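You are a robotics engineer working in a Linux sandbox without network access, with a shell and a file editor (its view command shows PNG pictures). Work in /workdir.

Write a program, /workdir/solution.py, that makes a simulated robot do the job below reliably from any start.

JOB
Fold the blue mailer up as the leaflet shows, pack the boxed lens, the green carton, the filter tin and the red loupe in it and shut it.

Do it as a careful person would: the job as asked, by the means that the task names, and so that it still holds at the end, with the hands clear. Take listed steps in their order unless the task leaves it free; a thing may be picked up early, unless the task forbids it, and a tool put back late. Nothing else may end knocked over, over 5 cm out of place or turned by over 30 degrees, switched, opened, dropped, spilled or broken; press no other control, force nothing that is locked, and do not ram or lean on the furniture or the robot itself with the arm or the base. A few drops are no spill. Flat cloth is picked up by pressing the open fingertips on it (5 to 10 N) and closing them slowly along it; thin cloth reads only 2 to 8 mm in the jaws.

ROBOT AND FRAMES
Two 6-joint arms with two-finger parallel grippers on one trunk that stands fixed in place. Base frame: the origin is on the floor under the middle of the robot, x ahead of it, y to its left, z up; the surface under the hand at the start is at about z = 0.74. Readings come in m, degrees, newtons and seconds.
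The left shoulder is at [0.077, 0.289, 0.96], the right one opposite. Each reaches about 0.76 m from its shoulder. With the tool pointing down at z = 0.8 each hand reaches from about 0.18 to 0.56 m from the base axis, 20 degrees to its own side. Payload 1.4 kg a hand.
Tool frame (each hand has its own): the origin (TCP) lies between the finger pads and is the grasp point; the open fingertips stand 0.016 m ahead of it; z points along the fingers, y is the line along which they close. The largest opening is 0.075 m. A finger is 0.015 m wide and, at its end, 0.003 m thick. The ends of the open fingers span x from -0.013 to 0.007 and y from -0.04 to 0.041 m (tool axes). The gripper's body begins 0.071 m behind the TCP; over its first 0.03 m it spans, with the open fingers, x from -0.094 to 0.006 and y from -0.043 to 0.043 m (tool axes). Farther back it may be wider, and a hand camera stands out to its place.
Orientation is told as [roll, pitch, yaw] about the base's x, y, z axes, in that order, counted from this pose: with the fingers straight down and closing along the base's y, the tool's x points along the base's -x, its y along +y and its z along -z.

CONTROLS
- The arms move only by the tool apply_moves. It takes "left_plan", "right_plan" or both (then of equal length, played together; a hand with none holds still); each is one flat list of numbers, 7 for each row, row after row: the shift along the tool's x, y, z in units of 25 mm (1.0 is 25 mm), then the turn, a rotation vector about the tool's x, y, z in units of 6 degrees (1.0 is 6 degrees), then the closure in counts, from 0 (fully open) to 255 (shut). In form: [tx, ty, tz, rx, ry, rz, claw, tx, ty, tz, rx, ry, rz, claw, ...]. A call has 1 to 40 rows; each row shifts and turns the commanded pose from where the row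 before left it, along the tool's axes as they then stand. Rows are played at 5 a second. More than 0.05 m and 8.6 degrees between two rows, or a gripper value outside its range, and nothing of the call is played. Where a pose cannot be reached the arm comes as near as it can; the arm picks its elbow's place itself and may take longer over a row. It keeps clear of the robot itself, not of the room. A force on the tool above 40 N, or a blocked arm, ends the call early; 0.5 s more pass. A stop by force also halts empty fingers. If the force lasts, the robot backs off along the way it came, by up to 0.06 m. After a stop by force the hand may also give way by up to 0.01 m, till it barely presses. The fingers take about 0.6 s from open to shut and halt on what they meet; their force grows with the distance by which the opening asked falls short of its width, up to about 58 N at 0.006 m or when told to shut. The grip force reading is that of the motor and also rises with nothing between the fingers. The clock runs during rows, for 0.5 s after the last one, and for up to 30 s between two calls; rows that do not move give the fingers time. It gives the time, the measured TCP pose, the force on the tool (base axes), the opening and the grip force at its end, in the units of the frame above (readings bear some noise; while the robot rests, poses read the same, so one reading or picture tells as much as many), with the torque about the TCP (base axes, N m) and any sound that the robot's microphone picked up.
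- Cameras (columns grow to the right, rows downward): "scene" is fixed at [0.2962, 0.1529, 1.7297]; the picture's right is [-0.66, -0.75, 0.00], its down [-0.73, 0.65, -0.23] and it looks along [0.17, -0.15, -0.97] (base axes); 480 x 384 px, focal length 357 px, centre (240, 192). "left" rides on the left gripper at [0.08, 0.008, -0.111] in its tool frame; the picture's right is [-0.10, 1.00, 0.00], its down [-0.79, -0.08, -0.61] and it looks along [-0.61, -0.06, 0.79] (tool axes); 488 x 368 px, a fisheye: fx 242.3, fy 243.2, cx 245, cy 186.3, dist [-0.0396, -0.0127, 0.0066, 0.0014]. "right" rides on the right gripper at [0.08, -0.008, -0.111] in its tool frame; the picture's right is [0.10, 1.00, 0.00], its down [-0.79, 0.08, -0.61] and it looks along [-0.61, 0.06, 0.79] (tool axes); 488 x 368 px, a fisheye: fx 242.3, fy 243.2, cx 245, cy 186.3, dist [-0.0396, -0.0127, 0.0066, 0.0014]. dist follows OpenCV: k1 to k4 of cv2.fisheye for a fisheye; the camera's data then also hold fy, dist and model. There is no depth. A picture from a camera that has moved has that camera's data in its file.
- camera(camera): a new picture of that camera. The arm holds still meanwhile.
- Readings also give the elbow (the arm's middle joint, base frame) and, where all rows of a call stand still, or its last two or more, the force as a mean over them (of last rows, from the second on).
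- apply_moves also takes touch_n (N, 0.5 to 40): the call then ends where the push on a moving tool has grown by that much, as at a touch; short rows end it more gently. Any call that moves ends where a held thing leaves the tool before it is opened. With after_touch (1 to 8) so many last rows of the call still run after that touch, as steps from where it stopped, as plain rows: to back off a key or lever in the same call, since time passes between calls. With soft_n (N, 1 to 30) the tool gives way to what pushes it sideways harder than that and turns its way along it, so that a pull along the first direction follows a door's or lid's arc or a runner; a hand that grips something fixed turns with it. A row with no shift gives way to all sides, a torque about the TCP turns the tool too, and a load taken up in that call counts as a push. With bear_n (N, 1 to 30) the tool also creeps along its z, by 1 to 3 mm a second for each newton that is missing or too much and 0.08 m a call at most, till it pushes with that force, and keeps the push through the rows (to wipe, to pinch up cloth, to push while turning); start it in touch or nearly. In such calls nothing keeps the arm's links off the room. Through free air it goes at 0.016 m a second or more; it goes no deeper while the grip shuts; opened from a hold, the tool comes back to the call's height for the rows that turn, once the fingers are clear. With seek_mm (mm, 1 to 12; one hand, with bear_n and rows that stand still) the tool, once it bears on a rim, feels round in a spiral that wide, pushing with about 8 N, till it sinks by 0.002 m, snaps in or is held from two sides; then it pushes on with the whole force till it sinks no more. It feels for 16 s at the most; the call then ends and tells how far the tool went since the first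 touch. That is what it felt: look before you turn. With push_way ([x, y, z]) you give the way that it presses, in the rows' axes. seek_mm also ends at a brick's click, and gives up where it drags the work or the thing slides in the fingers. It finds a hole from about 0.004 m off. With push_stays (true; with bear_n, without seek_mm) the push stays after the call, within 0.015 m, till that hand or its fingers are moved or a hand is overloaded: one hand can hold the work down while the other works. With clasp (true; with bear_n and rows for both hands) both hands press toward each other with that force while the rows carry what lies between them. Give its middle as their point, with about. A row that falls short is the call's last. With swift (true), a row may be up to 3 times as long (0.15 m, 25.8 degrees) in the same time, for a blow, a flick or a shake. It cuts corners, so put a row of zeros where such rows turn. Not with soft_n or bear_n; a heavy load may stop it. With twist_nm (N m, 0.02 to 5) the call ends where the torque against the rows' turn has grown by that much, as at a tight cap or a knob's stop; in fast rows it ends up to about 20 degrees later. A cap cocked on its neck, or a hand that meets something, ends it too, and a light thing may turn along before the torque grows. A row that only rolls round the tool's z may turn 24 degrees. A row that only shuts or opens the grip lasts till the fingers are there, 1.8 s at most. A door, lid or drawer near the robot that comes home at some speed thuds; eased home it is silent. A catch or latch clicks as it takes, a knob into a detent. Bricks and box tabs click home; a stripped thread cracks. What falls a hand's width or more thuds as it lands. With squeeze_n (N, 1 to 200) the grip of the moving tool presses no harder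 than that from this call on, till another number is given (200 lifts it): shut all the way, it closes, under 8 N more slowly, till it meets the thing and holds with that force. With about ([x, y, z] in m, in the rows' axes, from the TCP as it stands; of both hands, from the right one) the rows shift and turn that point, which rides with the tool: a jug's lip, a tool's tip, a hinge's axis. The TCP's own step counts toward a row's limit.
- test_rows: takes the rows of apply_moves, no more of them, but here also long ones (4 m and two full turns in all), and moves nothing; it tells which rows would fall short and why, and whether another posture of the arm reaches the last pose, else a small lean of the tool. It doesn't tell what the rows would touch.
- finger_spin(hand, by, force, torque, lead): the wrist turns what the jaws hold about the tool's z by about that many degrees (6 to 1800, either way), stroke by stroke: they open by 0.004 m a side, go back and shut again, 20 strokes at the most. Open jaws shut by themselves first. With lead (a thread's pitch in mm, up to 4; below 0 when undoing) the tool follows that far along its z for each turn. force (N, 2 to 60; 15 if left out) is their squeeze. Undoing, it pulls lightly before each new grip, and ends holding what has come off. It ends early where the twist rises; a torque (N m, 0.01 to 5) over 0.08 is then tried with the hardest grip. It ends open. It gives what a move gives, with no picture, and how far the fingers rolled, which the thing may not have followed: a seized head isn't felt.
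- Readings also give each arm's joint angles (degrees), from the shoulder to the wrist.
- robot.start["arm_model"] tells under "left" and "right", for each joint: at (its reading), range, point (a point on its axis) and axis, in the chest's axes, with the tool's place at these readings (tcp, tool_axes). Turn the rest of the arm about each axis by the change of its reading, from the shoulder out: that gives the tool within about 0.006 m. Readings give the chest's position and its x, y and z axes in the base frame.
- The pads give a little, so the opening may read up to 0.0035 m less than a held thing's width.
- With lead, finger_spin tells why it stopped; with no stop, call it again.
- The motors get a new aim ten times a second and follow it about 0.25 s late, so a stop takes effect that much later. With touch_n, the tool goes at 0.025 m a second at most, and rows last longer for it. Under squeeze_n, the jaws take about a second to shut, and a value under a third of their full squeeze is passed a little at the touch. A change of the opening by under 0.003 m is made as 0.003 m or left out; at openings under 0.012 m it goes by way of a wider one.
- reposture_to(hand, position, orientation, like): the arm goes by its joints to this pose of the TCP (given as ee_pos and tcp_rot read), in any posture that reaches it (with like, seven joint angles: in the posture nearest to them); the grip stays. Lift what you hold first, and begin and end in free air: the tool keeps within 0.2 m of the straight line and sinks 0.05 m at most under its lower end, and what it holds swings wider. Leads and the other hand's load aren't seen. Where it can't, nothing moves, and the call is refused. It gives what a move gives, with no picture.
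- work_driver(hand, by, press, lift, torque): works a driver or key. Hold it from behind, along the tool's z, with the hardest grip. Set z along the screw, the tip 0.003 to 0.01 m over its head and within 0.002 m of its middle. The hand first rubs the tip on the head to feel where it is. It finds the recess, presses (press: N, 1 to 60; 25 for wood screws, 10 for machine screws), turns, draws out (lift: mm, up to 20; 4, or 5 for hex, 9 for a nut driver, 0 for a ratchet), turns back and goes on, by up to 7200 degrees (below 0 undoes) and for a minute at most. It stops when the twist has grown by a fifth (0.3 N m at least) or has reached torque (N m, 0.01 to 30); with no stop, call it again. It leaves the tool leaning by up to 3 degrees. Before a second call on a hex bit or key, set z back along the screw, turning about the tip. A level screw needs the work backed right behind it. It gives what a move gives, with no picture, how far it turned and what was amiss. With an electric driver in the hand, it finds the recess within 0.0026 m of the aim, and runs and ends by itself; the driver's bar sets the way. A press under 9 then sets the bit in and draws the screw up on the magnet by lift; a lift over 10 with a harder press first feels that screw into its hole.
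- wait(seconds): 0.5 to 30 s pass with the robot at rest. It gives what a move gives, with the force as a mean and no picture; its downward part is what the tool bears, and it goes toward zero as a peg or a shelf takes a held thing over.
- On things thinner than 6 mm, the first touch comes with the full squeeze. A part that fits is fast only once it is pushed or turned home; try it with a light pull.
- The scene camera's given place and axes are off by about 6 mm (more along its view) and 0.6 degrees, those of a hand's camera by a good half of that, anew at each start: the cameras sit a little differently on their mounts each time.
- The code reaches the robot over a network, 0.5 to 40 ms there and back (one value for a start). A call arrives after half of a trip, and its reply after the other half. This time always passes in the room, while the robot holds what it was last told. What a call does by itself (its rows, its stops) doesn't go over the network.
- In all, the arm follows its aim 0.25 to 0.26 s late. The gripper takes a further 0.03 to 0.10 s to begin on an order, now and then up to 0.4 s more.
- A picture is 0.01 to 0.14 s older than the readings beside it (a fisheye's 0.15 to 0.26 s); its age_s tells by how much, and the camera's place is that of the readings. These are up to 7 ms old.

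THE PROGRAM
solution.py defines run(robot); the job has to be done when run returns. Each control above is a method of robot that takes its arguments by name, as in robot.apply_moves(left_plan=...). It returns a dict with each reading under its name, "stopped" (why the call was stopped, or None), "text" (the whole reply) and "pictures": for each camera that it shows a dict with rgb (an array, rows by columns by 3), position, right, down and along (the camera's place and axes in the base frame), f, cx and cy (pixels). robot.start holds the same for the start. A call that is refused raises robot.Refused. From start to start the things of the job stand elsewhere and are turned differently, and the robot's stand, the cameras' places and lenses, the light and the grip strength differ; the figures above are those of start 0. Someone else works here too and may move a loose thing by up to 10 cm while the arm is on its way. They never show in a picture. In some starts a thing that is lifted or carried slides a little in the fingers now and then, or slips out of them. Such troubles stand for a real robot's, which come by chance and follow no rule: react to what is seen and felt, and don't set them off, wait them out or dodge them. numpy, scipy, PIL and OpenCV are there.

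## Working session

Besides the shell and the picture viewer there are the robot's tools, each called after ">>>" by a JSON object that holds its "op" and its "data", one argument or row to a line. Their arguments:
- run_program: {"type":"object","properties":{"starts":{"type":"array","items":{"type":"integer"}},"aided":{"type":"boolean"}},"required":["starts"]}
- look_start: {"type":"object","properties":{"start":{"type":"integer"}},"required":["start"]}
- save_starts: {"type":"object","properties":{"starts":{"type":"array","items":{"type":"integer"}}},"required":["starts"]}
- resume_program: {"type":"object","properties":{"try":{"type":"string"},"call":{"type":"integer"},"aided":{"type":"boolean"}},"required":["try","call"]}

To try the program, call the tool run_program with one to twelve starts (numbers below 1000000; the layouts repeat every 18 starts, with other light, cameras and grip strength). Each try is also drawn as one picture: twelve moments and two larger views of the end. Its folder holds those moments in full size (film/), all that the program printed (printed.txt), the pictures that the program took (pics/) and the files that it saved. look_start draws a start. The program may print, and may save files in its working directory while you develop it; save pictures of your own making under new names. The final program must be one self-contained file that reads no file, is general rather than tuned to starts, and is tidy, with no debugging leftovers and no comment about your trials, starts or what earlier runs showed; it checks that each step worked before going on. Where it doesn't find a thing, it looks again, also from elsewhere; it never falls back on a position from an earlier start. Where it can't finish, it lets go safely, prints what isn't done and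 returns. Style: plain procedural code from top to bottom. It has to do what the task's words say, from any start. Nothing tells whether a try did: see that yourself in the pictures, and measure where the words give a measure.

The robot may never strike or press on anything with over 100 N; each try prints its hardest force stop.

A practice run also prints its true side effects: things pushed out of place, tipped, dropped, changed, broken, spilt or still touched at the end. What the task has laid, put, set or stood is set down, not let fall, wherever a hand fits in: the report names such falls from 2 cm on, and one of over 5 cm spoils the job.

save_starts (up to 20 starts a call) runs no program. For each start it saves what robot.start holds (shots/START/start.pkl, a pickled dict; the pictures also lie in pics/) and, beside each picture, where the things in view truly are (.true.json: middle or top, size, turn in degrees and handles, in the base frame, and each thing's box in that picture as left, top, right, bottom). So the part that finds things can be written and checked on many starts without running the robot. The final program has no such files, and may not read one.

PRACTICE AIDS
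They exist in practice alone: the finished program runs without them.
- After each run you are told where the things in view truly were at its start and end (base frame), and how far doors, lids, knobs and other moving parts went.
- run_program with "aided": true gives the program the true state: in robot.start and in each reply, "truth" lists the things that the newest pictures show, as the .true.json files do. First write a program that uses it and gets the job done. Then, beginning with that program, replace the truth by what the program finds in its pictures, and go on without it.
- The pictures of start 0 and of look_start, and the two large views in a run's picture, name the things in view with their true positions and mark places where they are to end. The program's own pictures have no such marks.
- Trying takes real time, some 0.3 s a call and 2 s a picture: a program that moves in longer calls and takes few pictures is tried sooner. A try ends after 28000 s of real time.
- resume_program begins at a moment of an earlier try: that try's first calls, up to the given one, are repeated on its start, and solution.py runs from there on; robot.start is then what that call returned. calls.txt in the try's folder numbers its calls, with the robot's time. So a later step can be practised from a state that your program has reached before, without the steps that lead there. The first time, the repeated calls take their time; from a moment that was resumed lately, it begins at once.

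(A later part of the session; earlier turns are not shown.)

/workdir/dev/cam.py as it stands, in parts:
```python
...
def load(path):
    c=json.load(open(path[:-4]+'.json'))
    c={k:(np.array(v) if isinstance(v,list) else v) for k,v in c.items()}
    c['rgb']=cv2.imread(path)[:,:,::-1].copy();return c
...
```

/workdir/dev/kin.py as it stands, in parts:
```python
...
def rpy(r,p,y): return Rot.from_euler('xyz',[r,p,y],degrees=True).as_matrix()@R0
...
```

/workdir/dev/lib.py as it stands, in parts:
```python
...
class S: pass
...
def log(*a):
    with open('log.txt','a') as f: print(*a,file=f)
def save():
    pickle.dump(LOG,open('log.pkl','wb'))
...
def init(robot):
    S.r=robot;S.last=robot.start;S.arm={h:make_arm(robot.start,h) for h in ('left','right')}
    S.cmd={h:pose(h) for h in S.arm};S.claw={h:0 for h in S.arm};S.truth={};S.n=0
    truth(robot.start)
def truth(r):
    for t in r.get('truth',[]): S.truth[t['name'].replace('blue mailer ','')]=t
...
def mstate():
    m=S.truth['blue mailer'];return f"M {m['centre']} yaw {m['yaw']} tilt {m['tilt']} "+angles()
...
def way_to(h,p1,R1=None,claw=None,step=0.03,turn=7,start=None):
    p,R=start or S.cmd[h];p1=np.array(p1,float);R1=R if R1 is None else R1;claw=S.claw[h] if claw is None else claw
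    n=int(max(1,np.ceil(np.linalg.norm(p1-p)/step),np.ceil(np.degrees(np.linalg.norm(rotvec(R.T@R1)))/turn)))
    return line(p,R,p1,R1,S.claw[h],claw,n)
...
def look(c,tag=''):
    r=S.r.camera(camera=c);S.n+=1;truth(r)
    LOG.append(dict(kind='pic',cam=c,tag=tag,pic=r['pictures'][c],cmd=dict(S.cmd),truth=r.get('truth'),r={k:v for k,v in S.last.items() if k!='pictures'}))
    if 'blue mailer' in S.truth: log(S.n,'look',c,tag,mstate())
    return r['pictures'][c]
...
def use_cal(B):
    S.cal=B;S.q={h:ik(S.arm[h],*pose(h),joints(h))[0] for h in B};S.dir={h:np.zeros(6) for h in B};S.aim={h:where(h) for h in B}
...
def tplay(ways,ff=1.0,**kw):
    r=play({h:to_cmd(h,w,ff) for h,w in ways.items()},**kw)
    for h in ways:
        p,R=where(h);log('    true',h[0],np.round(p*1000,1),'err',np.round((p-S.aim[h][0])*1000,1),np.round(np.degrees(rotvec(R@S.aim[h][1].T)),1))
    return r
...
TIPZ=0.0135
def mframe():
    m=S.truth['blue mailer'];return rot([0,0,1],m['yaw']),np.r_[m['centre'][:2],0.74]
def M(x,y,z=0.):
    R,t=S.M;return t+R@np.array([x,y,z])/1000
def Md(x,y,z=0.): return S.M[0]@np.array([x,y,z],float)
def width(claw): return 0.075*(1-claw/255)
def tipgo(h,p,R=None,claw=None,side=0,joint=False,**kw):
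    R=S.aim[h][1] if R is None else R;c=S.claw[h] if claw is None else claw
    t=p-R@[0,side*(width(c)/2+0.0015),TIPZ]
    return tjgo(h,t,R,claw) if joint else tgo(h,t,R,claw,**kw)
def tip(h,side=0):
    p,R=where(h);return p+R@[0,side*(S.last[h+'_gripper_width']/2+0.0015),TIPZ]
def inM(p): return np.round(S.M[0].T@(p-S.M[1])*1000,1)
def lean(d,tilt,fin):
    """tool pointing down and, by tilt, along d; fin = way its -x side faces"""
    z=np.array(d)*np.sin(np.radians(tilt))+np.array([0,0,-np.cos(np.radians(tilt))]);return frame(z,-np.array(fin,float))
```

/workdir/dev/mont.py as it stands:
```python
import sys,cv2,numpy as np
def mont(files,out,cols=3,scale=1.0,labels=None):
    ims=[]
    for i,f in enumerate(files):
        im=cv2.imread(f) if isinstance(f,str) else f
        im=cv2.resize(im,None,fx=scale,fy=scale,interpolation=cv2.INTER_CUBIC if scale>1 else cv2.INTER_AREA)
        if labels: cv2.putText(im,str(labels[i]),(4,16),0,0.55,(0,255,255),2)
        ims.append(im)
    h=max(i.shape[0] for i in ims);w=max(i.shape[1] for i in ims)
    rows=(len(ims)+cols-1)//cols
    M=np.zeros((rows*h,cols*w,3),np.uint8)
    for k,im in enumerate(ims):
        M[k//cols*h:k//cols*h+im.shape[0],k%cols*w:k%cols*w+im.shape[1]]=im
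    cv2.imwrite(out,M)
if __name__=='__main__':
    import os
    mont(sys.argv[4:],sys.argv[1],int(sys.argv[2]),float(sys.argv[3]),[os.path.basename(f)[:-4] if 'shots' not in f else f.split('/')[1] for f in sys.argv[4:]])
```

```bash
cd /workdir; grep -E "TIP|---|UNRE" runs/007*/log.txt | cut -c1-170;  python3 dev/mont.py view/a.png 3 1 $(ls runs/007*/pics/*right.png | tail -3)
```

```text
----- right back ear
TIP [152.9  84.    1.4] [-0.8, -4.7, 3.6] M [0.346, -0.045, 0.741] yaw -90.0 tilt 0 
TIP [147.6  87.5   1.3] [1.6, -4.3, 2.9] M [0.346, -0.045, 0.741] yaw -90.0 tilt 0 
TIP [146.3  87.4   1.3] [-0.2, -6.0, 3.9] M [0.346, -0.045, 0.741] yaw -90.0 tilt 0 
TIP [145.7  87.6   1. ] [0.1, -9.0, 5.5] M [0.346, -0.045, 0.741] yaw -90.0 tilt 0 
TIP [142.2  87.3   1.6] [-0.4, -4.3, 0.7] M [0.348, -0.044, 0.741] yaw -89.0 tilt 0 
TIP out M [0.348, -0.044, 0.741] yaw -89.0 tilt 0 
----- right inner wall
TIP [223.   -2.1   1.1] [-0.4, -4.7, 4.6] M [0.348, -0.044, 0.741] yaw -89.0 tilt 0 
TIP [220.3  -0.5   1.1] [-1.0, -6.1, 4.5] M [0.348, -0.044, 0.741] yaw -89.0 tilt 0 
TIP [216.    1.5   1. ] [-0.1, -6.8, 5.3] M [0.348, -0.044, 0.741] yaw -89.0 tilt 0 
TIP [214.2   4.7   0.8] [0.7, -8.8, 7.8] M [0.348, -0.044, 0.741] yaw -89.0 tilt 0 
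TIP [213.2   3.4   2.3] [1.6, -7.5, 1.3] M [0.348, -0.044, 0.741] yaw -89.0 tilt 0 
TIP out M [0.348, -0.044, 0.741] yaw -89.0 tilt 0 
----- wing
TIP [142.  184.6   0.9] [-0.4, -2.4, 4.3] M [0.348, -0.044, 0.741] yaw -89.0 tilt 0 
TIP [138.2 186.3   1.3] [0.9, -3.2, 3.5] M [0.348, -0.044, 0.741] yaw -89.0 tilt 0 
TIP [137.4 186.2   1.4] [0.9, -4.0, 3.8] M [0.348, -0.044, 0.741] yaw -89.0 tilt 0 
TIP [136.6 186.3   1.2] [-1.0, -5.1, 5.1] M [0.348, -0.044, 0.741] yaw -89.0 tilt 0 
TIP [126.6 186.    3.6] [-2.9, -3.4, 0.0] M [0.349, -0.043, 0.741] yaw -88.0 tilt 0 
TIP out M [0.349, -0.043, 0.741] yaw -88.0 tilt 0 
```

View /workdir/view/a.png

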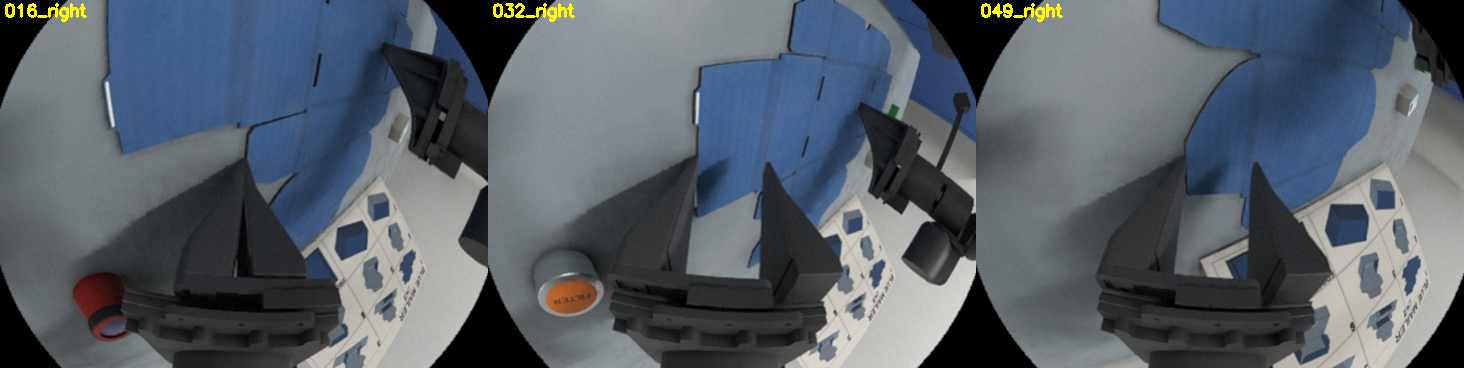

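```bash
cd /workdir; cat > solution.py <<'E'
import sys;sys.path.insert(0,'/workdir/dev')
from lib import *
def run(robot):
  init(robot);use_cal(pickle.load(open('/workdir/dev/B7.pkl','rb')));S.M=mframe()
  try:
    tipgo('left',M(-40,0,50),rpy(0,0,-20),0,joint=True)
    tipgo('left',M(-40,0,-22),step=0.008)
    h='right'
    for name,y,edge,claw,tilt,push in [('right back ear',82,145,150,20,8),('wing',188,131,150,45,8),('right inner wall',0,215,255,40,8)]:
        S.M=mframe();R=lean(Md(-1,0),tilt,Md(0,1));side=0 if claw==255 else -1
        log('-----',name)
        tipgo(h,M(edge+8,y,50),R,claw,side,joint=True)
        tipgo(h,M(edge+8,y,-1),side=side,step=0.008)
        for x,z in [(-push,-1),(-push,3),(-push,6),(-push-1,9),(-push-2,13),(-push-4,18),(-push-8,24)]:
            tipgo(h,M(edge+x,y,z),side=side,step=0.002);look('scene');log('TIP',inM(tip(h,side)),S.last[h+'_force'],mstate())
        look(h)
        tipgo(h,M(edge+12,y,24),side=side,step=0.01)
        tipgo(h,M(edge+12,y,60),side=side);look('scene');log('TIP out',mstate())
  finally: save()
E
```

```text
(no output)
```

>>> {"op": "run_program", "data": {
  "starts": [7],
  "aided": true
}}

```text
start 7: the program ran to its end; ended at 49 s after 62 calls; force stops 0; side effects: mailer is still touched; picture: runs/008_start7/film.png
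truly, at the start (base frame, m): blue mailer middle [0.346, -0.045, 0.741], turned -90.0 degrees; boxed lens middle [0.488, 0.225, 0.753], turned 117.0 degrees; blue mailer inside top [0.35, -0.045, 0.743], turned -90.0 degrees; green carton middle [0.392, 0.282, 0.751], turned 154.0 degrees; filter tin middle [0.4, -0.363, 0.75], turned -111.0 degrees; red loupe middle [0.481, -0.302, 0.754], turned 150.0 degrees; blue mailer right inner wall middle [0.345, -0.232, 0.741], turned to 0.0 degrees (shut 90.0, open 0.0); blue mailer right wall top middle [0.345, -0.2, 0.741], turned to 0.0 degrees (shut 90.0, open 0.0); blue mailer right outer wall middle [0.346, -0.168, 0.741], turned to -0.0 degrees (shut 90.0, open 0.0); blue mailer right back ear middle [0.432, -0.162, 0.741], turned to 0.0 degrees (shut 90.0, open 0.0); blue mailer right front ear middle [0.259, -0.161, 0.741], turned to -0.0 degrees (shut 90.0, open 0.0); blue mailer right lid wing middle [0.521, -0.149, 0.741], turned to 0.0 degrees (shut 90.0, open 0.0); blue mailer left front ear middle [0.26, 0.071, 0.741], turned to -0.0 degrees (shut 90.0, open 0.0); blue mailer left outer wall middle [0.347, 0.077, 0.741], turned to -0.0 degrees (shut 90.0, open 0.0); blue mailer left wall top middle [0.347, 0.11, 0.741], turned to 0.0 degrees (shut 90.0, open 0.0); blue mailer back wall middle [0.434, -0.046, 0.741], turned to -0.0 degrees (shut 90.0, open 0.0)
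truly, at the end (base frame, m): blue mailer middle [0.346, -0.045, 0.741], turned -90.0 degrees; boxed lens middle [0.488, 0.225, 0.753], turned 117.0 degrees; blue mailer inside top [0.35, -0.045, 0.743], turned -90.0 degrees; green carton middle [0.392, 0.282, 0.751], turned 154.0 degrees; filter tin middle [0.4, -0.363, 0.75], turned -111.0 degrees; red loupe middle [0.481, -0.302, 0.754], turned 150.0 degrees; blue mailer left outer wall middle [0.347, 0.077, 0.741], turned to 0.0 degrees (shut 90.0, open 0.0); blue mailer right inner wall middle [0.346, -0.232, 0.742], turned to -0.0 degrees (shut 90.0, open 0.0); blue mailer front wall middle [0.258, -0.045, 0.742], turned to 0.0 degrees (shut 90.0, open 0.0); blue mailer back wall middle [0.434, -0.045, 0.741], turned to 0.0 degrees (shut 90.0, open 0.0); blue mailer right wall top middle [0.346, -0.2, 0.742], turned to -0.0 degrees (shut 90.0, open 0.0); blue mailer left wall top middle [0.347, 0.11, 0.741], turned to -0.0 degrees (shut 90.0, open 0.0); blue mailer left front ear middle [0.26, 0.071, 0.742], turned to 0.0 degrees (shut 90.0, open 0.0); blue mailer left back ear middle [0.433, 0.071, 0.741], turned to 0.0 degrees (shut 90.0, open 0.0); blue mailer right outer wall middle [0.346, -0.168, 0.742], turned to 0.0 degrees (shut 90.0, open 0.0); blue mailer left inner wall middle [0.347, 0.141, 0.741], turned to -0.0 degrees (shut 90.0, open 0.0)
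truly, parts that move: blue mailer right inner wall turns from 90 (shut) to 0 (open) degrees: 0 at the start, 0 to 0 on the way, -0 at the end; blue mailer right wall top turns from 90 (shut) to 0 (open) degrees: 0 at the start, 0 to 0 on the way, -0 at the end; blue mailer right outer wall turns from 90 (shut) to 0 (open) degrees: -0 at the start, -0 to -0 on the way, 0 at the end; blue mailer right back ear turns from 90 (shut) to 0 (open) degrees: 0 at the start, 0 to 20.1 on the way, 3.7 at the end; blue mailer right front ear turns from 90 (shut) to 0 (open) degrees: -0 at the start, -0 to -0 on the way, 0 at the end; blue mailer right lid wing turns from 90 (shut) to 0 (open) degrees: 0 at the start, 0 to 0 on the way, -0 at the end; blue mailer left front ear turns from 90 (shut) to 0 (open) degrees: -0 at the start, -0 to -0 on the way, 0 at the end; blue mailer left outer wall turns from 90 (shut) to 0 (open) degrees: -0 at the start, -0 to -0 on the way, 0 at the end
```

```bash
cd /workdir; grep -E "TIP|---|UNRE" runs/008*/log.txt | cut -c1-170;  python3 dev/mont.py view/a.png 3 1 $(ls runs/008*/pics/*right.png | tail -3)
```

```text
----- right back ear
TIP [146.9  81.6   0.7] [-2.2, -4.2, 3.8] M [0.346, -0.045, 0.741] yaw -90.0 tilt 0 
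TIP [146.4  82.2   2.2] [-0.2, -3.0, -0.6] M [0.346, -0.045, 0.741] yaw -90.0 tilt 0 
TIP [146.5  82.1   2.7] [-0.8, -2.2, 0.0] M [0.346, -0.045, 0.741] yaw -90.0 tilt 0 rbe=1
TIP [146.2  82.2   5.5] [0.8, -2.5, -0.3] M [0.346, -0.045, 0.741] yaw -90.0 tilt 0 rbe=4
TIP [145.9  82.    8.7] [-0.6, -2.4, -0.4] M [0.346, -0.045, 0.741] yaw -90.0 tilt 0 rbe=7
TIP [144.9  82.4  14.3] [0.8, -3.4, -0.8] M [0.346, -0.045, 0.741] yaw -90.0 tilt 0 rbe=13
TIP [142.9  82.3  21.1] [0.6, -3.4, -0.8] M [0.346, -0.045, 0.741] yaw -90.0 tilt 0 rbe=20
TIP out M [0.346, -0.045, 0.741] yaw -90.0 tilt 0 rbe=4
----- wing
TIP [132.8 190.4   1.8] [0.2, -3.4, 2.1] M [0.346, -0.045, 0.741] yaw -90.0 tilt 0 rbe=4
TIP [133.2 189.1   2.4] [1.7, -2.8, 0.7] M [0.346, -0.045, 0.741] yaw -90.0 tilt 0 rbe=4
TIP [133.1 188.7   2.9] [3.0, -2.9, -0.7] M [0.346, -0.045, 0.741] yaw -90.0 tilt 0 rbe=4
TIP [131.8 188.2   5.1] [2.7, -1.3, 0.7] M [0.346, -0.045, 0.741] yaw -90.0 tilt 0 rbe=4
TIP [123.  185.2   8.8] [2.4, 0.7, -0.4] M [0.346, -0.045, 0.741] yaw -90.0 tilt 0 rbe=4
TIP [120.9 185.6  13. ] [0.7, -0.2, -0.7] M [0.346, -0.045, 0.741] yaw -90.0 tilt 0 rbe=4
TIP [117.6 185.1  18.1] [1.6, 0.1, 0.6] M [0.346, -0.045, 0.741] yaw -90.0 tilt 0 rbe=4
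TIP out M [0.346, -0.045, 0.741] yaw -90.0 tilt 0 rbe=4
----- right inner wall
TIP [215.3   0.    1.4] [0.1, -6.5, 3.6] M [0.346, -0.045, 0.741] yaw -90.0 tilt 0 rbe=4
TIP [215.2  -0.7   2.3] [1.0, -6.4, 0.5] M [0.346, -0.045, 0.741] yaw -90.0 tilt 0 rbe=4
TIP [215.4  -0.8   2.7] [0.2, -4.4, 0.1] M [0.346, -0.045, 0.741] yaw -90.0 tilt 0 rbe=4
TIP [213.4   0.1   5.1] [0.4, -2.1, 0.5] M [0.346, -0.045, 0.741] yaw -90.0 tilt 0 rbe=4
TIP [206.2  -3.2  11. ] [1.1, -0.6, -0.6] M [0.346, -0.045, 0.741] yaw -90.0 tilt 0 rbe=4
TIP [204.   -2.3  17.2] [1.9, -1.5, -1.7] M [0.346, -0.045, 0.741] yaw -90.0 tilt 0 rbe=4
TIP [199.7  -3.1  23.8] [-0.4, -0.7, -0.2] M [0.346, -0.045, 0.741] yaw -90.0 tilt 0 rbe=4
TIP out M [0.346, -0.045, 0.741] yaw -90.0 tilt 0 rbe=4
```

View /workdir/view/a.png

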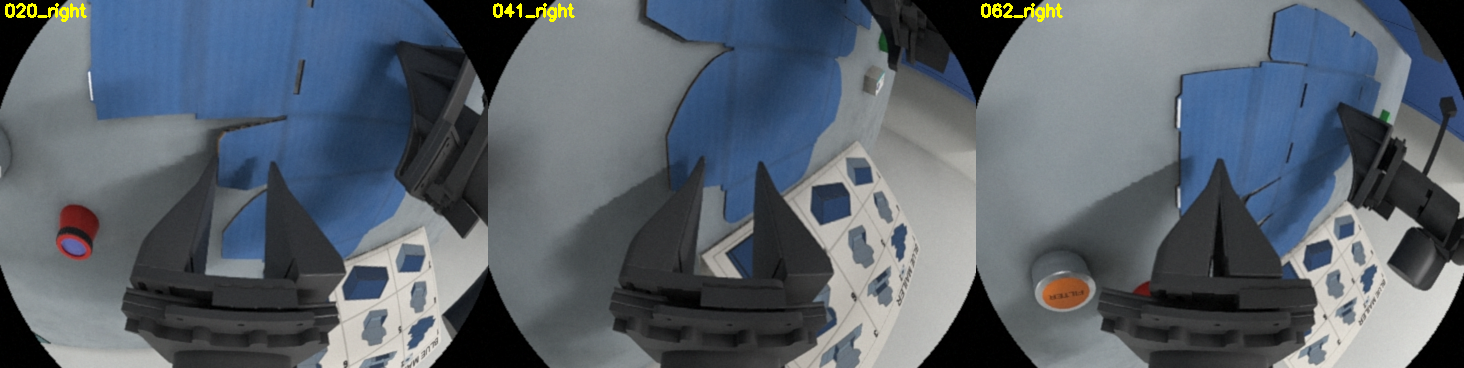

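```bash
cd /workdir; cat >> dev/lib.py <<'E'
def tipway(h,pts,side=0,step=0.004,turn=5,start=None):
    """pts: (tip, R, claw)"""
    way=[];cur=start or S.aim[h]
    for p,R,c in pts:
        t=p-R@[0,side*(width(c)/2+0.0015),TIPZ];way+=way_to(h,t,R,c,step,turn,cur);cur=(t,R)
    return way
def wait(s):
    S.last=S.r.wait(seconds=s);S.n+=1;truth(S.last)
def pol(r,a): return r*np.cos(np.radians(a)),r*np.sin(np.radians(a))
E
cat > solution.py <<'E'
import sys;sys.path.insert(0,'/workdir/dev')
from lib import *
def run(robot):
  init(robot);use_cal(pickle.load(open('/workdir/dev/B7.pkl','rb')));S.M=mframe()
  try:
    tipgo('left',M(-60,-10,50),rpy(0,0,-20),0,joint=True)
    tipgo('left',M(-60,-10,-22),step=0.008)
    h='right';R=lean(Md(-1,0),15,Md(0,1));y=82;c=60
    def P(r,a): x,z=pol(r,a);return M(90+x,y,z+1.5)
    def rep(t): look('scene');look(h);log('TIP',t,inM(tip(h,-1)),S.last[h+'_force'],mstate())
    tipgo(h,M(153,y,50),R,c,-1,joint=True)
    tipgo(h,M(153,y,-1),side=-1,step=0.008)
    tplay({h:tipway(h,[(M(138,y,-1),R,c)]+[(P(48,a),R,c) for a in (5,10,20,30,40)]+[(P(40,45),R,c)],-1,0.002)});rep('45')
    for top in (60,90,110,130,150,170):
        pts=[(P(40,a),R,c) for a in np.arange(40,top-4,8)]+[(P(40,top-4),R,c)]
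        tplay({h:tipway(h,pts,-1,0.005)});rep(f'held {top}')
        tplay({h:tipway(h,pts[::-1]+[(P(42,20),R,c)],-1,0.01)});rep(f'free {top}')
        if top in (90,170):
            wait(10);rep('10 s');wait(30);rep('40 s')
  finally: save()
E
```

```text
(no output)
```

>>> {"op": "run_program", "data": {
  "starts": [7],
  "aided": true
}}

```text
start 7: the program crashed; ended at 22 s after 14 calls; force stops 0; side effects: mailer is still touched; mailer left side is still touched; picture: runs/009_start7/film.png
truly, at the start (base frame, m): blue mailer middle [0.346, -0.045, 0.741], turned -90.0 degrees; boxed lens middle [0.488, 0.225, 0.753], turned 117.0 degrees; blue mailer inside top [0.35, -0.045, 0.743], turned -90.0 degrees; green carton middle [0.392, 0.282, 0.751], turned 154.0 degrees; filter tin middle [0.4, -0.363, 0.75], turned -111.0 degrees; red loupe middle [0.481, -0.302, 0.754], turned 150.0 degrees; blue mailer right inner wall middle [0.345, -0.232, 0.741], turned to 0.0 degrees (shut 90.0, open 0.0); blue mailer right wall top middle [0.345, -0.2, 0.741], turned to 0.0 degrees (shut 90.0, open 0.0); blue mailer right outer wall middle [0.346, -0.168, 0.741], turned to -0.0 degrees (shut 90.0, open 0.0); blue mailer right back ear middle [0.432, -0.162, 0.741], turned to 0.0 degrees (shut 90.0, open 0.0); blue mailer right front ear middle [0.259, -0.161, 0.741], turned to -0.0 degrees (shut 90.0, open 0.0); blue mailer right lid wing middle [0.521, -0.149, 0.741], turned to 0.0 degrees (shut 90.0, open 0.0); blue mailer left front ear middle [0.26, 0.071, 0.741], turned to -0.0 degrees (shut 90.0, open 0.0); blue mailer left outer wall middle [0.347, 0.077, 0.741], turned to -0.0 degrees (shut 90.0, open 0.0); blue mailer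 left wall top middle [0.347, 0.11, 0.741], turned to 0.0 degrees (shut 90.0, open 0.0); blue mailer back wall middle [0.434, -0.046, 0.741], turned to -0.0 degrees (shut 90.0, open 0.0)
truly, at the end (base frame, m): blue mailer middle [0.346, -0.045, 0.741], turned -90.0 degrees; boxed lens middle [0.488, 0.225, 0.753], turned 117.0 degrees; blue mailer inside top [0.35, -0.045, 0.743], turned -90.0 degrees; green carton middle [0.392, 0.282, 0.751], turned 154.0 degrees; filter tin middle [0.4, -0.363, 0.75], turned -111.0 degrees; red loupe middle [0.481, -0.302, 0.754], turned 150.0 degrees; blue mailer left outer wall middle [0.347, 0.077, 0.741], turned to -0.0 degrees (shut 90.0, open 0.0); blue mailer right back ear middle [0.432, -0.162, 0.742], turned to 0.0 degrees (shut 90.0, open 0.0); blue mailer left front ear middle [0.26, 0.071, 0.742], turned to 0.0 degrees (shut 90.0, open 0.0); blue mailer left wall top middle [0.347, 0.11, 0.741], turned to 0.0 degrees (shut 90.0, open 0.0); blue mailer front wall middle [0.258, -0.045, 0.741], turned to 0.0 degrees (shut 90.0, open 0.0); blue mailer back wall middle [0.434, -0.046, 0.741], turned to 0.0 degrees (shut 90.0, open 0.0); blue mailer right outer wall middle [0.346, -0.168, 0.741], turned to -0.0 degrees (shut 90.0, open 0.0); blue mailer right lid wing middle [0.521, -0.149, 0.741], turned to -0.0 degrees (shut 90.0, open 0.0); blue mailer left back ear middle [0.433, 0.07, 0.741], turned to 0.0 degrees (shut 90.0, open 0.0); blue mailer right wall top middle [0.345, -0.2, 0.741], turned to 0.0 degrees (shut 90.0, open 0.0)
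truly, parts that move: blue mailer right inner wall turns from 90 (shut) to 0 (open) degrees: 0 at the start, 0 to 0 on the way, -0 at the end; blue mailer right wall top turns from 90 (shut) to 0 (open) degrees: 0 at the start, 0 to 0 on the way, 0 at the end; blue mailer right outer wall turns from 90 (shut) to 0 (open) degrees: -0 at the start, -0 to -0 on the way, -0 at the end; blue mailer right back ear turns from 90 (shut) to 0 (open) degrees: 0 at the start, 0 to 0 on the way, 0 at the end; blue mailer right front ear turns from 90 (shut) to 0 (open) degrees: -0 at the start, -0 to -0 on the way, 0 at the end; blue mailer right lid wing turns from 90 (shut) to 0 (open) degrees: 0 at the start, 0 to 0 on the way, -0 at the end; blue mailer left front ear turns from 90 (shut) to 0 (open) degrees: -0 at the start, -0 to -0 on the way, 0 at the end; blue mailer left outer wall turns from 90 (shut) to 0 (open) degrees: -0 at the start, -0 to -0 on the way, -0 at the end
Traceback (most recent call last):
  File "solution.py", line 16, in run
    tplay({h:tipway(h,pts,-1,0.005)});rep(f'held {top}')
    ~~~~~^^^^^^^^^^^^^^^^^^^^^^^^^^^^
  File "/workdir/dev/lib.py", line 82, in tplay
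    r=play({h:to_cmd(h,w,ff) for h,w in ways.items()},**kw)
  File "/workdir/dev/lib.py", line 41, in play
    if 'out of reach' in S.last['text']: raise RuntimeError([l for l in S.last['text'].split('\n') if 'reach' in l])
                                         ^^^^^^^^^^^^^^^^^^^^^^^^^^^^^^^^^^^^^^^^^^^^^^^^^^^^^^^^^^^^^^^^^^^^^^^^^^^
RuntimeError: ['right hand out of reach, approached as far as the arm can: row 12 (row 12: the arm would meet the other arm; short by 0.003 m and 0.0 degrees)']
```

```bash
cd /workdir; grep -E "TIP|---|UNRE" runs/009*/log.txt | cut -c1-170;  python3 dev/mont.py view/a.png 4 0.7 $(ls runs/009*/pics/*right.png | sed -n '2p;5p;6p;11p;12p;13p;15p;16p')
```

```text
TIP 45 [119.2  83.2  29.4] [-2.5, 0.0, 0.5] M [0.346, -0.045, 0.741] yaw -90.0 tilt 0 
TIP held 60 [113.9  81.2  34.2] [-1.3, -1.0, -0.3] M [0.346, -0.045, 0.741] yaw -90.0 tilt 0 
TIP free 60 [130.9  82.1  14.9] [-0.9, -0.1, 0.3] M [0.346, -0.045, 0.741] yaw -90.0 tilt 0 
```

View /workdir/view/a.png

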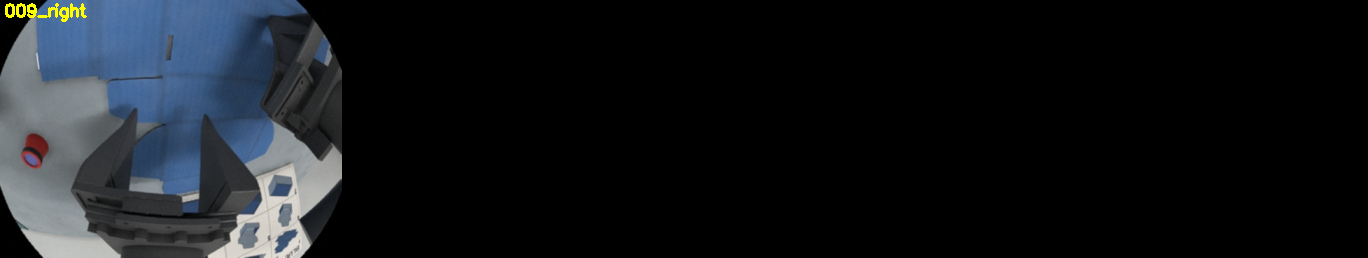

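```bash
cd /workdir; sed -n '5,14p' runs/009*/log.txt | cut -c1-150; grep -E "^[0-9]+ right" runs/008*/log.txt | head -6 | cut -c1-150
python3 - <<'E'
s=open('solution.py').read()
s=s.replace("tipgo('left',M(-60,-10,50),rpy(0,0,-20),0,joint=True)\n    tipgo('left',M(-60,-10,-22),step=0.008)","tipgo('left',M(-70,0,50),lean(Md(1,0),15,Md(-1,0.4)),0,joint=True)\n    tipgo('left',M(-70,0,-22),step=0.008)")
s=s.replace("lean(Md(1,0),15,Md(-1,0.4))","lean(Md(1,0),0,Md(-1,0.5))")
s=s.replace("    tplay({h:tipway(h,[(M(138,y,-1),R,c)]+[","    tipgo(h,M(137,y,-1),side=-1,step=0.002);rep('edge')\n    tplay({h:tipway(h,[")
open('solution.py','w').write(s)
E
```

```text
3 right p [ 429.  -166.   813.1] err [ 4.7 -0.9  6.6] [-0.3 -1.3 -0.2] F [-0.9, -0.2, 0.0] w 0.057  
    true r [ 428.3 -171.2  810.9] err [0.3 1.1 0. ] [-0.1 -0.3  0. ]
4 right p [ 428.  -166.4  762.9] err [ 4.4 -1.3  7.2] [-0.4 -1.2 -0.2] F [0.7, -0.5, 5.9] w 0.057  
    true r [ 427.1 -171.8  760.7] err [-0.9  0.5  0.9] [-0.1 -0.2  0. ]
5 right p [ 429.7 -131.8  792.7] err [-1.4 -2.6  2.8] [-0.2 -0.  -0.1] F [-2.5, 0.0, 0.5] w 0.057  
    true r [ 429.2 -138.5  790. ] err [ 1.2 -0.9 -0.7] [-0.5 -0.3 -0.2]
6 look scene  M [0.346, -0.045, 0.741] yaw -90.0 tilt 0 
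7 look right  M [0.346, -0.045, 0.741] yaw -90.0 tilt 0 
TIP 45 [119.2  83.2  29.4] [-2.5, 0.0, 0.5] M [0.346, -0.045, 0.741] yaw -90.0 tilt 0 
8 right p [ 427.7 -126.3  797.4] err [-3.8 -3.3 -7.7] [-0.5  1.2  0.1] F [-1.3, -1.0, -0.3] w 0.057  
3 right p [ 428.4 -181.8  810.4] err [3.  2.1 6.5] [-0.5 -0.9  0.2] F [-1.6, 0.2, 0.0] w 0.0312  
4 right p [ 428.1 -182.8  760.4] err [3.4 1.  7.3] [-0.5 -0.8  0.1] F [-0.1, -1.1, 4.3] w 0.0312  
5 right p [ 428.8 -175.5  760.9] err [ -2.3 -12.4   4.3] [-1.3  0.4 -0.6] F [-2.2, -4.2, 3.8] w 0.0314  
7 right p [ 429.3 -174.6  762.3] err [ -3.2 -11.7  -8.2] [-2.1  0.9 -0.3] F [-0.2, -3.0, -0.6] w 0.0314  
9 right p [ 429.2 -174.7  762.8] err [ -3.3 -11.7 -10.7] [-2.1  0.9 -0.3] F [-0.8, -2.2, 0.0] w 0.0315  
11 right p [ 429.2 -174.3  765.6] err [ -3.2 -12.3 -10.9] [-2.2  0.9 -0.3] F [0.8, -2.5, -0.3] w 0.0315  
```

>>> {"op": "run_program", "data": {
  "starts": [7],
  "aided": true
}}

```text
start 7: the program ran to its end; ended at 147 s after 58 calls; force stops 0; side effects: mailer is still touched; mailer left side is still touched; picture: runs/010_start7/film.png
truly, at the start (base frame, m): blue mailer middle [0.346, -0.045, 0.741], turned -90.0 degrees; boxed lens middle [0.488, 0.225, 0.753], turned 117.0 degrees; blue mailer inside top [0.35, -0.045, 0.743], turned -90.0 degrees; green carton middle [0.392, 0.282, 0.751], turned 154.0 degrees; filter tin middle [0.4, -0.363, 0.75], turned -111.0 degrees; red loupe middle [0.481, -0.302, 0.754], turned 150.0 degrees; blue mailer right inner wall middle [0.345, -0.232, 0.741], turned to 0.0 degrees (shut 90.0, open 0.0); blue mailer right wall top middle [0.345, -0.2, 0.741], turned to 0.0 degrees (shut 90.0, open 0.0); blue mailer right outer wall middle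 [0.346, -0.168, 0.741], turned to -0.0 degrees (shut 90.0, open 0.0); blue mailer right back ear middle [0.432, -0.162, 0.741], turned to 0.0 degrees (shut 90.0, open 0.0); blue mailer right front ear middle [0.259, -0.161, 0.741], turned to -0.0 degrees (shut 90.0, open 0.0); blue mailer right lid wing middle [0.521, -0.149, 0.741], turned to 0.0 degrees (shut 90.0, open 0.0); blue mailer left front ear middle [0.26, 0.071, 0.741], turned to -0.0 degrees (shut 90.0, open 0.0); blue mailer left outer wall middle [0.347, 0.077, 0.741], turned to -0.0 degrees (shut 90.0, open 0.0); blue mailer left wall top middle [0.347, 0.11, 0.741], turned to 0.0 degrees (shut 90.0, open 0.0); blue mailer back wall middle [0.434, -0.046, 0.741], turned to -0.0 degrees (shut 90.0, open 0.0)
truly, at the end (base frame, m): blue mailer middle [0.347, -0.047, 0.741], turned -91.0 degrees; boxed lens middle [0.488, 0.225, 0.753], turned 117.0 degrees; blue mailer inside top [0.351, -0.047, 0.743], turned -91.0 degrees; green carton middle [0.392, 0.282, 0.751], turned 154.0 degrees; filter tin middle [0.4, -0.363, 0.75], turned -111.0 degrees; red loupe middle [0.481, -0.302, 0.754], turned 150.0 degrees; blue mailer right back ear middle [0.433, -0.163, 0.742], turned to 1.1 degrees (shut 90.0, open 0.0); blue mailer left outer wall middle [0.348, 0.076, 0.741], turned to 0.0 degrees (shut 90.0, open 0.0); blue mailer left wall top middle [0.348, 0.108, 0.742], turned to -0.0 degrees (shut 90.0, open 0.0); blue mailer right outer wall middle [0.346, -0.169, 0.742], turned to -0.0 degrees (shut 90.0, open 0.0); blue mailer left front ear middle [0.261, 0.07, 0.741], turned to 0.0 degrees (shut 90.0, open 0.0); blue mailer left back ear middle [0.435, 0.069, 0.741], turned to 0.0 degrees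 (shut 90.0, open 0.0); blue mailer right wall top middle [0.346, -0.201, 0.742], turned to -0.0 degrees (shut 90.0, open 0.0); blue mailer right lid wing middle [0.522, -0.152, 0.742], turned to -0.0 degrees (shut 90.0, open 0.0); blue mailer back wall middle [0.435, -0.047, 0.741], turned to 0.0 degrees (shut 90.0, open 0.0); blue mailer front wall middle [0.259, -0.046, 0.742], turned to 0.0 degrees (shut 90.0, open 0.0)
truly, parts that move: blue mailer right inner wall turns from 90 (shut) to 0 (open) degrees: 0 at the start, 0 to 0 on the way, -0 at the end; blue mailer right wall top turns from 90 (shut) to 0 (open) degrees: 0 at the start, 0 to 0 on the way, -0 at the end; blue mailer right outer wall turns from 90 (shut) to 0 (open) degrees: -0 at the start, -0 to -0 on the way, -0 at the end; blue mailer right back ear turns from 90 (shut) to 0 (open) degrees: 0 at the start, 0 to 1.1 on the way, 1.1 at the end; blue mailer right front ear turns from 90 (shut) to 0 (open) degrees: -0 at the start, -0 to -0 on the way, -0 at the end; blue mailer right lid wing turns from 90 (shut) to 0 (open) degrees: 0 at the start, 0 to 0 on the way, -0 at the end; blue mailer left front ear turns from 90 (shut) to 0 (open) degrees: -0 at the start, -0 to -0 on the way, 0 at the end; blue mailer left outer wall turns from 90 (shut) to 0 (open) degrees: -0 at the start, -0 to -0 on the way, 0 at the end
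```

```bash
cd /workdir; grep -E "TIP|---|UNRE" runs/010*/log.txt | cut -c1-170;  python3 dev/mont.py view/a.png 4 0.7 $(ls runs/010*/pics/*right.png | sed -n '2p;3p;6p;7p;12p;13p;16p;17p')
```

```text
TIP edge [146.6  82.1   0.3] [-1.4, -2.2, 2.2] M [0.346, -0.045, 0.741] yaw -90.0 tilt 0 
TIP 45 [120.   82.6  28.4] [-0.8, -0.7, 0.3] M [0.346, -0.045, 0.741] yaw -90.0 tilt 0 rbe=1
TIP held 60 [113.8  82.3  34.7] [0.0, -0.3, -0.1] M [0.346, -0.045, 0.741] yaw -90.0 tilt 0 rbe=1
TIP free 60 [130.2  82.3  14.7] [0.6, 0.5, -0.2] M [0.346, -0.045, 0.741] yaw -90.0 tilt 0 rbe=1
TIP held 90 [93.1 81.9 41.6] [-0.1, -0.1, -0.2] M [0.346, -0.045, 0.741] yaw -90.0 tilt 0 rbe=1
TIP free 90 [129.5  81.6  15.7] [0.4, 1.0, 0.0] M [0.346, -0.045, 0.741] yaw -90.0 tilt 0 rbe=1
TIP 10 s [130.1  80.8  15.1] [0.5, -0.6, 1.0] M [0.346, -0.046, 0.741] yaw -90.0 tilt 0 rbe=1
TIP 40 s [131.1  79.4  13.8] [0.3, 0.1, 0.4] M [0.347, -0.046, 0.741] yaw -90.0 tilt 0 rbe=1
TIP held 110 [79.9 81.7 39.8] [0.3, -0.3, 1.2] M [0.347, -0.046, 0.741] yaw -90.0 tilt 0 rbe=1
TIP free 110 [130.1  81.4  15.4] [0.8, -0.3, -0.1] M [0.347, -0.046, 0.741] yaw -90.0 tilt 0 rbe=1
TIP held 130 [66.6 81.3 33.3] [-0.5, 0.3, -0.7] M [0.347, -0.046, 0.741] yaw -90.0 tilt 0 rbe=1
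TIP free 130 [129.3  82.6  15.3] [0.2, 1.0, -0.7] M [0.347, -0.046, 0.741] yaw -90.0 tilt 0 rbe=1
TIP held 150 [55.6 83.2 24.5] [-0.9, -0.2, 0.0] M [0.347, -0.046, 0.741] yaw -90.0 tilt 0 rbe=1
TIP free 150 [127.5  82.3  14.5] [-1.0, -1.1, -0.1] M [0.347, -0.046, 0.741] yaw -90.0 tilt 0 rbe=1
TIP held 170 [50.4 83.1 11.8] [-2.0, -1.0, 0.0] M [0.347, -0.046, 0.741] yaw -90.0 tilt 0 rbe=1
TIP free 170 [128.1  80.9  15.3] [-0.7, -0.4, 0.8] M [0.347, -0.046, 0.741] yaw -90.0 tilt 0 rbe=1
TIP 10 s [128.5  80.3  14.3] [0.5, 0.3, -0.5] M [0.347, -0.046, 0.741] yaw -90.0 tilt 0 rbe=1
TIP 40 s [129.6  79.4  12.8] [-0.5, -1.0, -0.3] M [0.347, -0.047, 0.741] yaw -91.0 tilt 0 rbe=1
```

View /workdir/view/a.png

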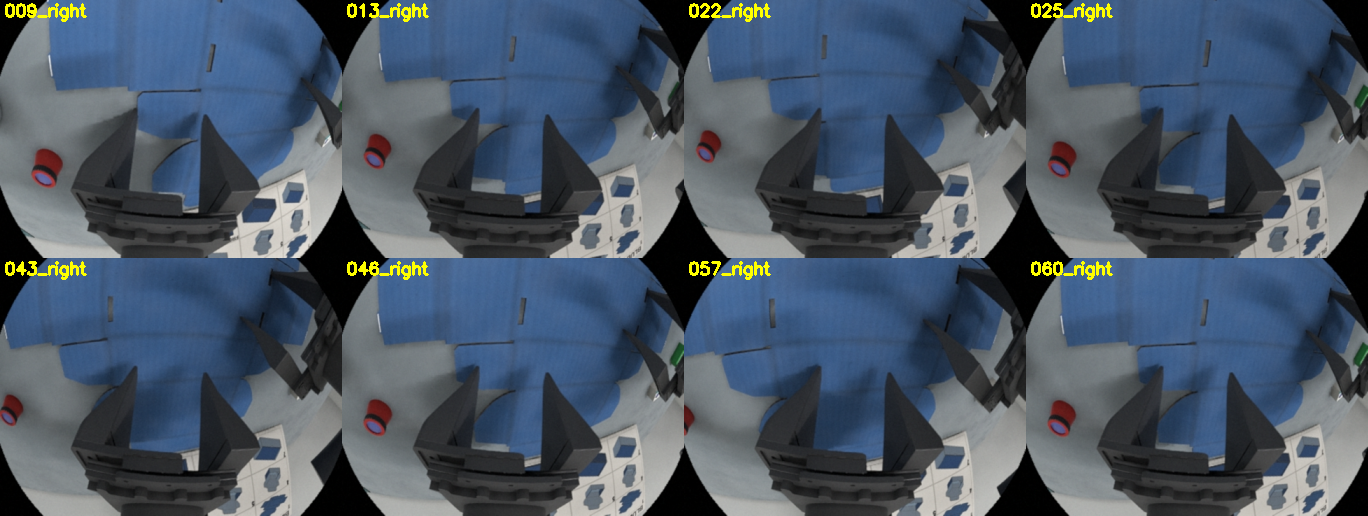

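```bash
cd /workdir; cat > solution.py <<'E'
import sys;sys.path.insert(0,'/workdir/dev')
from lib import *
def run(robot):
  init(robot);use_cal(pickle.load(open('/workdir/dev/B7.pkl','rb')));S.M=mframe()
  try:
   for h,o,s,trials in (('right','left',1,[('back ear',82,145,5,14,0.002),('lid wing',188,131,15,14,0.002),('inner wall',0,215,25,14,0.002)]),('left','right',-1,[('back ear',82,145,25,14,0.006),('lid wing',188,131,5,14,0.006),('inner wall',0,215,15,14,0.006)])):
    tipgo(h,M(200*s,50,120),rpy(0,0,0),0,joint=True)
    tipgo(o,M(-40*s,0,50),lean(Md(1,0),0,Md(-s,0.5)),0,joint=True)
    tipgo(o,M(-40*s,0,-28),step=0.008)
    for name,y,edge,tilt,push,step in trials:
        R=lean(Md(-s,0),tilt,Md(0,1));side=-s;c=100
        def rep(t): look(h);log('TIP',t,inM(tip(h,side)),S.last[h+'_force'],mstate())
        log('-----',h,name,tilt,push,step)
        tipgo(h,M(s*(edge+8),y,50),R,c,side,joint=True)
        tipgo(h,M(s*(edge+8),y,0),side=side,step=0.008)
        tipgo(h,M(s*(edge-push),y,0),side=side,step=0.003);rep('edge')
        tipgo(h,M(s*(edge-push-3),y,20),side=side,step=step);rep('up')
        wait(3);rep('3 s')
        tipgo(h,M(s*(edge+12),y,20),side=side,step=0.01);rep('off')
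        tipgo(h,M(s*(edge+12),y,60),side=side)
    tipgo(o,M(-40*s,0,60))
  finally: save()
E
```

```text
(no output)
```

>>> {"op": "run_program", "data": {
  "starts": [7],
  "aided": true
}}

```text
start 7: the program crashed; ended at 71 s after 51 calls; force stops 0; side effects: mailer is still touched; picture: runs/011_start7/film.png
truly, at the start (base frame, m): blue mailer middle [0.346, -0.045, 0.741], turned -90.0 degrees; boxed lens middle [0.488, 0.225, 0.753], turned 117.0 degrees; blue mailer inside top [0.35, -0.045, 0.743], turned -90.0 degrees; green carton middle [0.392, 0.282, 0.751], turned 154.0 degrees; filter tin middle [0.4, -0.363, 0.75], turned -111.0 degrees; red loupe middle [0.481, -0.302, 0.754], turned 150.0 degrees; blue mailer right inner wall middle [0.345, -0.232, 0.741], turned to 0.0 degrees (shut 90.0, open 0.0); blue mailer right wall top middle [0.345, -0.2, 0.741], turned to 0.0 degrees (shut 90.0, open 0.0); blue mailer right outer wall middle [0.346, -0.168, 0.741], turned to -0.0 degrees (shut 90.0, open 0.0); blue mailer right back ear middle [0.432, -0.162, 0.741], turned to 0.0 degrees (shut 90.0, open 0.0); blue mailer right front ear middle [0.259, -0.161, 0.741], turned to -0.0 degrees (shut 90.0, open 0.0); blue mailer right lid wing middle [0.521, -0.149, 0.741], turned to 0.0 degrees (shut 90.0, open 0.0); blue mailer left front ear middle [0.26, 0.071, 0.741], turned to -0.0 degrees (shut 90.0, open 0.0); blue mailer left outer wall middle [0.347, 0.077, 0.741], turned to -0.0 degrees (shut 90.0, open 0.0); blue mailer left wall top middle [0.347, 0.11, 0.741], turned to 0.0 degrees (shut 90.0, open 0.0); blue mailer back wall middle [0.434, -0.046, 0.741], turned to -0.0 degrees (shut 90.0, open 0.0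)
truly, at the end (base frame, m): blue mailer middle [0.346, -0.045, 0.741], turned -90.0 degrees; boxed lens middle [0.488, 0.225, 0.753], turned 117.0 degrees; blue mailer inside top [0.35, -0.045, 0.743], turned -90.0 degrees; green carton middle [0.392, 0.282, 0.751], turned 154.0 degrees; filter tin middle [0.4, -0.363, 0.75], turned -111.0 degrees; red loupe middle [0.481, -0.302, 0.754], turned 150.0 degrees; blue mailer left back ear middle [0.434, 0.07, 0.742], turned to 0.0 degrees (shut 90.0, open 0.0); blue mailer right outer wall middle [0.346, -0.168, 0.742], turned to 0.1 degrees (shut 90.0, open 0.0); blue mailer front wall middle [0.259, -0.045, 0.742], turned to 0.0 degrees (shut 90.0, open 0.0); blue mailer back wall middle [0.435, -0.046, 0.741], turned to -0.0 degrees (shut 90.0, open 0.0); blue mailer left wall top middle [0.347, 0.109, 0.742], turned to -0.0 degrees (shut 90.0, open 0.0); blue mailer left outer wall middle [0.347, 0.077, 0.741], turned to 0.0 degrees (shut 90.0, open 0.0); blue mailer right front ear middle [0.259, -0.161, 0.742], turned to 0.0 degrees (shut 90.0, open 0.0); blue mailer right back ear middle [0.433, -0.162, 0.744], turned to 4.7 degrees (shut 90.0, open 0.0); blue mailer right wall top middle [0.346, -0.2, 0.742], turned to 0.8 degrees (shut 90.0, open 0.0); blue mailer left inner wall middle [0.347, 0.141, 0.742], turned to -0.0 degrees (shut 90.0, open 0.0)
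truly, parts that move: blue mailer right inner wall turns from 90 (shut) to 0 (open) degrees: 0 at the start, 0 to 3.1 on the way, 1 at the end; blue mailer right wall top turns from 90 (shut) to 0 (open) degrees: 0 at the start, 0 to 3.4 on the way, 0.8 at the end; blue mailer right outer wall turns from 90 (shut) to 0 (open) degrees: -0 at the start, -0 to 3.9 on the way, 0.1 at the end; blue mailer right back ear turns from 90 (shut) to 0 (open) degrees: 0 at the start, 0 to 18.3 on the way, 4.7 at the end; blue mailer right front ear turns from 90 (shut) to 0 (open) degrees: -0 at the start, -0 to -0 on the way, 0 at the end; blue mailer right lid wing turns from 90 (shut) to 0 (open) degrees: 0 at the start, 0 to 5.5 on the way, 0.8 at the end; blue mailer left front ear turns from 90 (shut) to 0 (open) degrees: -0 at the start, -0 to -0 on the way, 0 at the end; blue mailer left outer wall turns from 90 (shut) to 0 (open) degrees: -0 at the start, -0 to -0 on the way, 0 at the end
Traceback (most recent call last):
  File "solution.py", line 14, in run
    tipgo(h,M(s*(edge+8),y,50),R,c,side,joint=True)
    ~~~~~^^^^^^^^^^^^^^^^^^^^^^^^^^^^^^^^^^^^^^^^^^
  File "/workdir/dev/lib.py", line 107, in tipgo
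    return tjgo(h,t,R,claw) if joint else tgo(h,t,R,claw,**kw)
           ~~~~^^^^^^^^^^^^
  File "/workdir/dev/lib.py", line 96, in tjgo
    def tjgo(h,p1,R1,claw=None): return tplay({h:tjway(h,p1,R1,claw)})
                                                 ~~~~~^^^^^^^^^^^^^^
  File "/workdir/dev/lib.py", line 89, in tjway
    B=S.cal[h];q0=S.q[h];q1,e=true_ik(B,np.array(p1,float),R1);assert e<1e-3,('unreachable',h,p1,q1,e)
                                                                      ^^^^^^
AssertionError: ('unreachable', 'left', array([0.534, 0.071, 0.806]), array([21.772, 86.737,  1.791, 87.875, 84.548, 23.633]), np.float64(0.029734898272045947))
```

```bash
cd /workdir; grep -E "TIP|---|UNRE" runs/011*/log.txt | cut -c1-170
```

```text
----- right back ear 5 14 0.002
TIP edge [145.9  80.5   0.9] [-1.3, -3.1, 1.0] M [0.346, -0.045, 0.741] yaw -90.0 tilt 0 
TIP up [143.4  80.8  18.7] [0.2, -3.4, -0.1] M [0.346, -0.045, 0.741] yaw -90.0 tilt 0 rbe=18
TIP 3 s [143.2  80.9  19. ] [1.0, -3.5, -1.4] M [0.346, -0.045, 0.741] yaw -90.0 tilt 0 rbe=18
TIP off [156.8  81.3  19.2] [1.3, 1.1, -0.3] M [0.346, -0.045, 0.741] yaw -90.0 tilt 0 rbe=5
----- right lid wing 15 14 0.002
TIP edge [132.5 187.    1.1] [-3.0, -2.9, 0.1] M [0.346, -0.045, 0.741] yaw -90.0 tilt 0 rbe=5
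TIP up [132.3 187.2  12.6] [-0.2, -2.9, -0.7] M [0.346, -0.045, 0.741] yaw -90.0 tilt 0 bw=2 rbe=5 rlw=5
TIP 3 s [132.3 187.2  12.8] [0.9, -3.2, -1.2] M [0.346, -0.045, 0.741] yaw -90.0 tilt 0 bw=2 rbe=5 rlw=6
TIP off [142.7 186.1  16.6] [-0.1, 1.1, -0.2] M [0.346, -0.045, 0.741] yaw -90.0 tilt 0 rbe=5 rlw=1
----- right inner wall 25 14 0.002
TIP edge [214.7   0.1   1.1] [0.7, -6.8, 5.2] M [0.346, -0.046, 0.741] yaw -90.0 tilt 0 rbe=5 rlw=1
TIP up [213.9   0.2  16.5] [0.1, -3.6, 0.1] M [0.346, -0.046, 0.741] yaw -90.0 tilt 0 rbe=5 riw=3 rlw=1 row=4 rwt=3
TIP 3 s [213.9   0.2  16.6] [-0.2, -5.9, -0.1] M [0.346, -0.046, 0.741] yaw -90.0 tilt 0 rbe=5 riw=3 rlw=1 row=4 rwt=3
TIP off [228.   -1.7  20.3] [-1.9, 0.2, -0.8] M [0.346, -0.046, 0.741] yaw -90.0 tilt 0 rbe=5 riw=1 rlw=1 rwt=1
----- left back ear 25 14 0.006
TIP edge [-141.7   81.9    1.3] [-0.6, 3.6, 3.9] M [0.346, -0.046, 0.741] yaw -90.0 tilt 0 rbe=5 riw=1 rlw=1 rwt=1
TIP up [-140.7   81.8   13.7] [-1.0, 2.4, -0.8] M [0.346, -0.046, 0.741] yaw -90.0 tilt 0 lbe=12 rbe=5 riw=1 rlw=1 rwt=1
TIP 3 s [-132.8   79.3   16.4] [0.0, 0.0, 0.3] M [0.346, -0.045, 0.741] yaw -90.0 tilt 0 rbe=5 riw=1 rlw=1 rwt=1
TIP off [-157.2   80.3   18.2] [1.0, -0.1, -0.8] M [0.346, -0.045, 0.741] yaw -90.0 tilt 0 rbe=5 riw=1 rlw=1 rwt=1
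----- left lid wing 5 14 0.006
```

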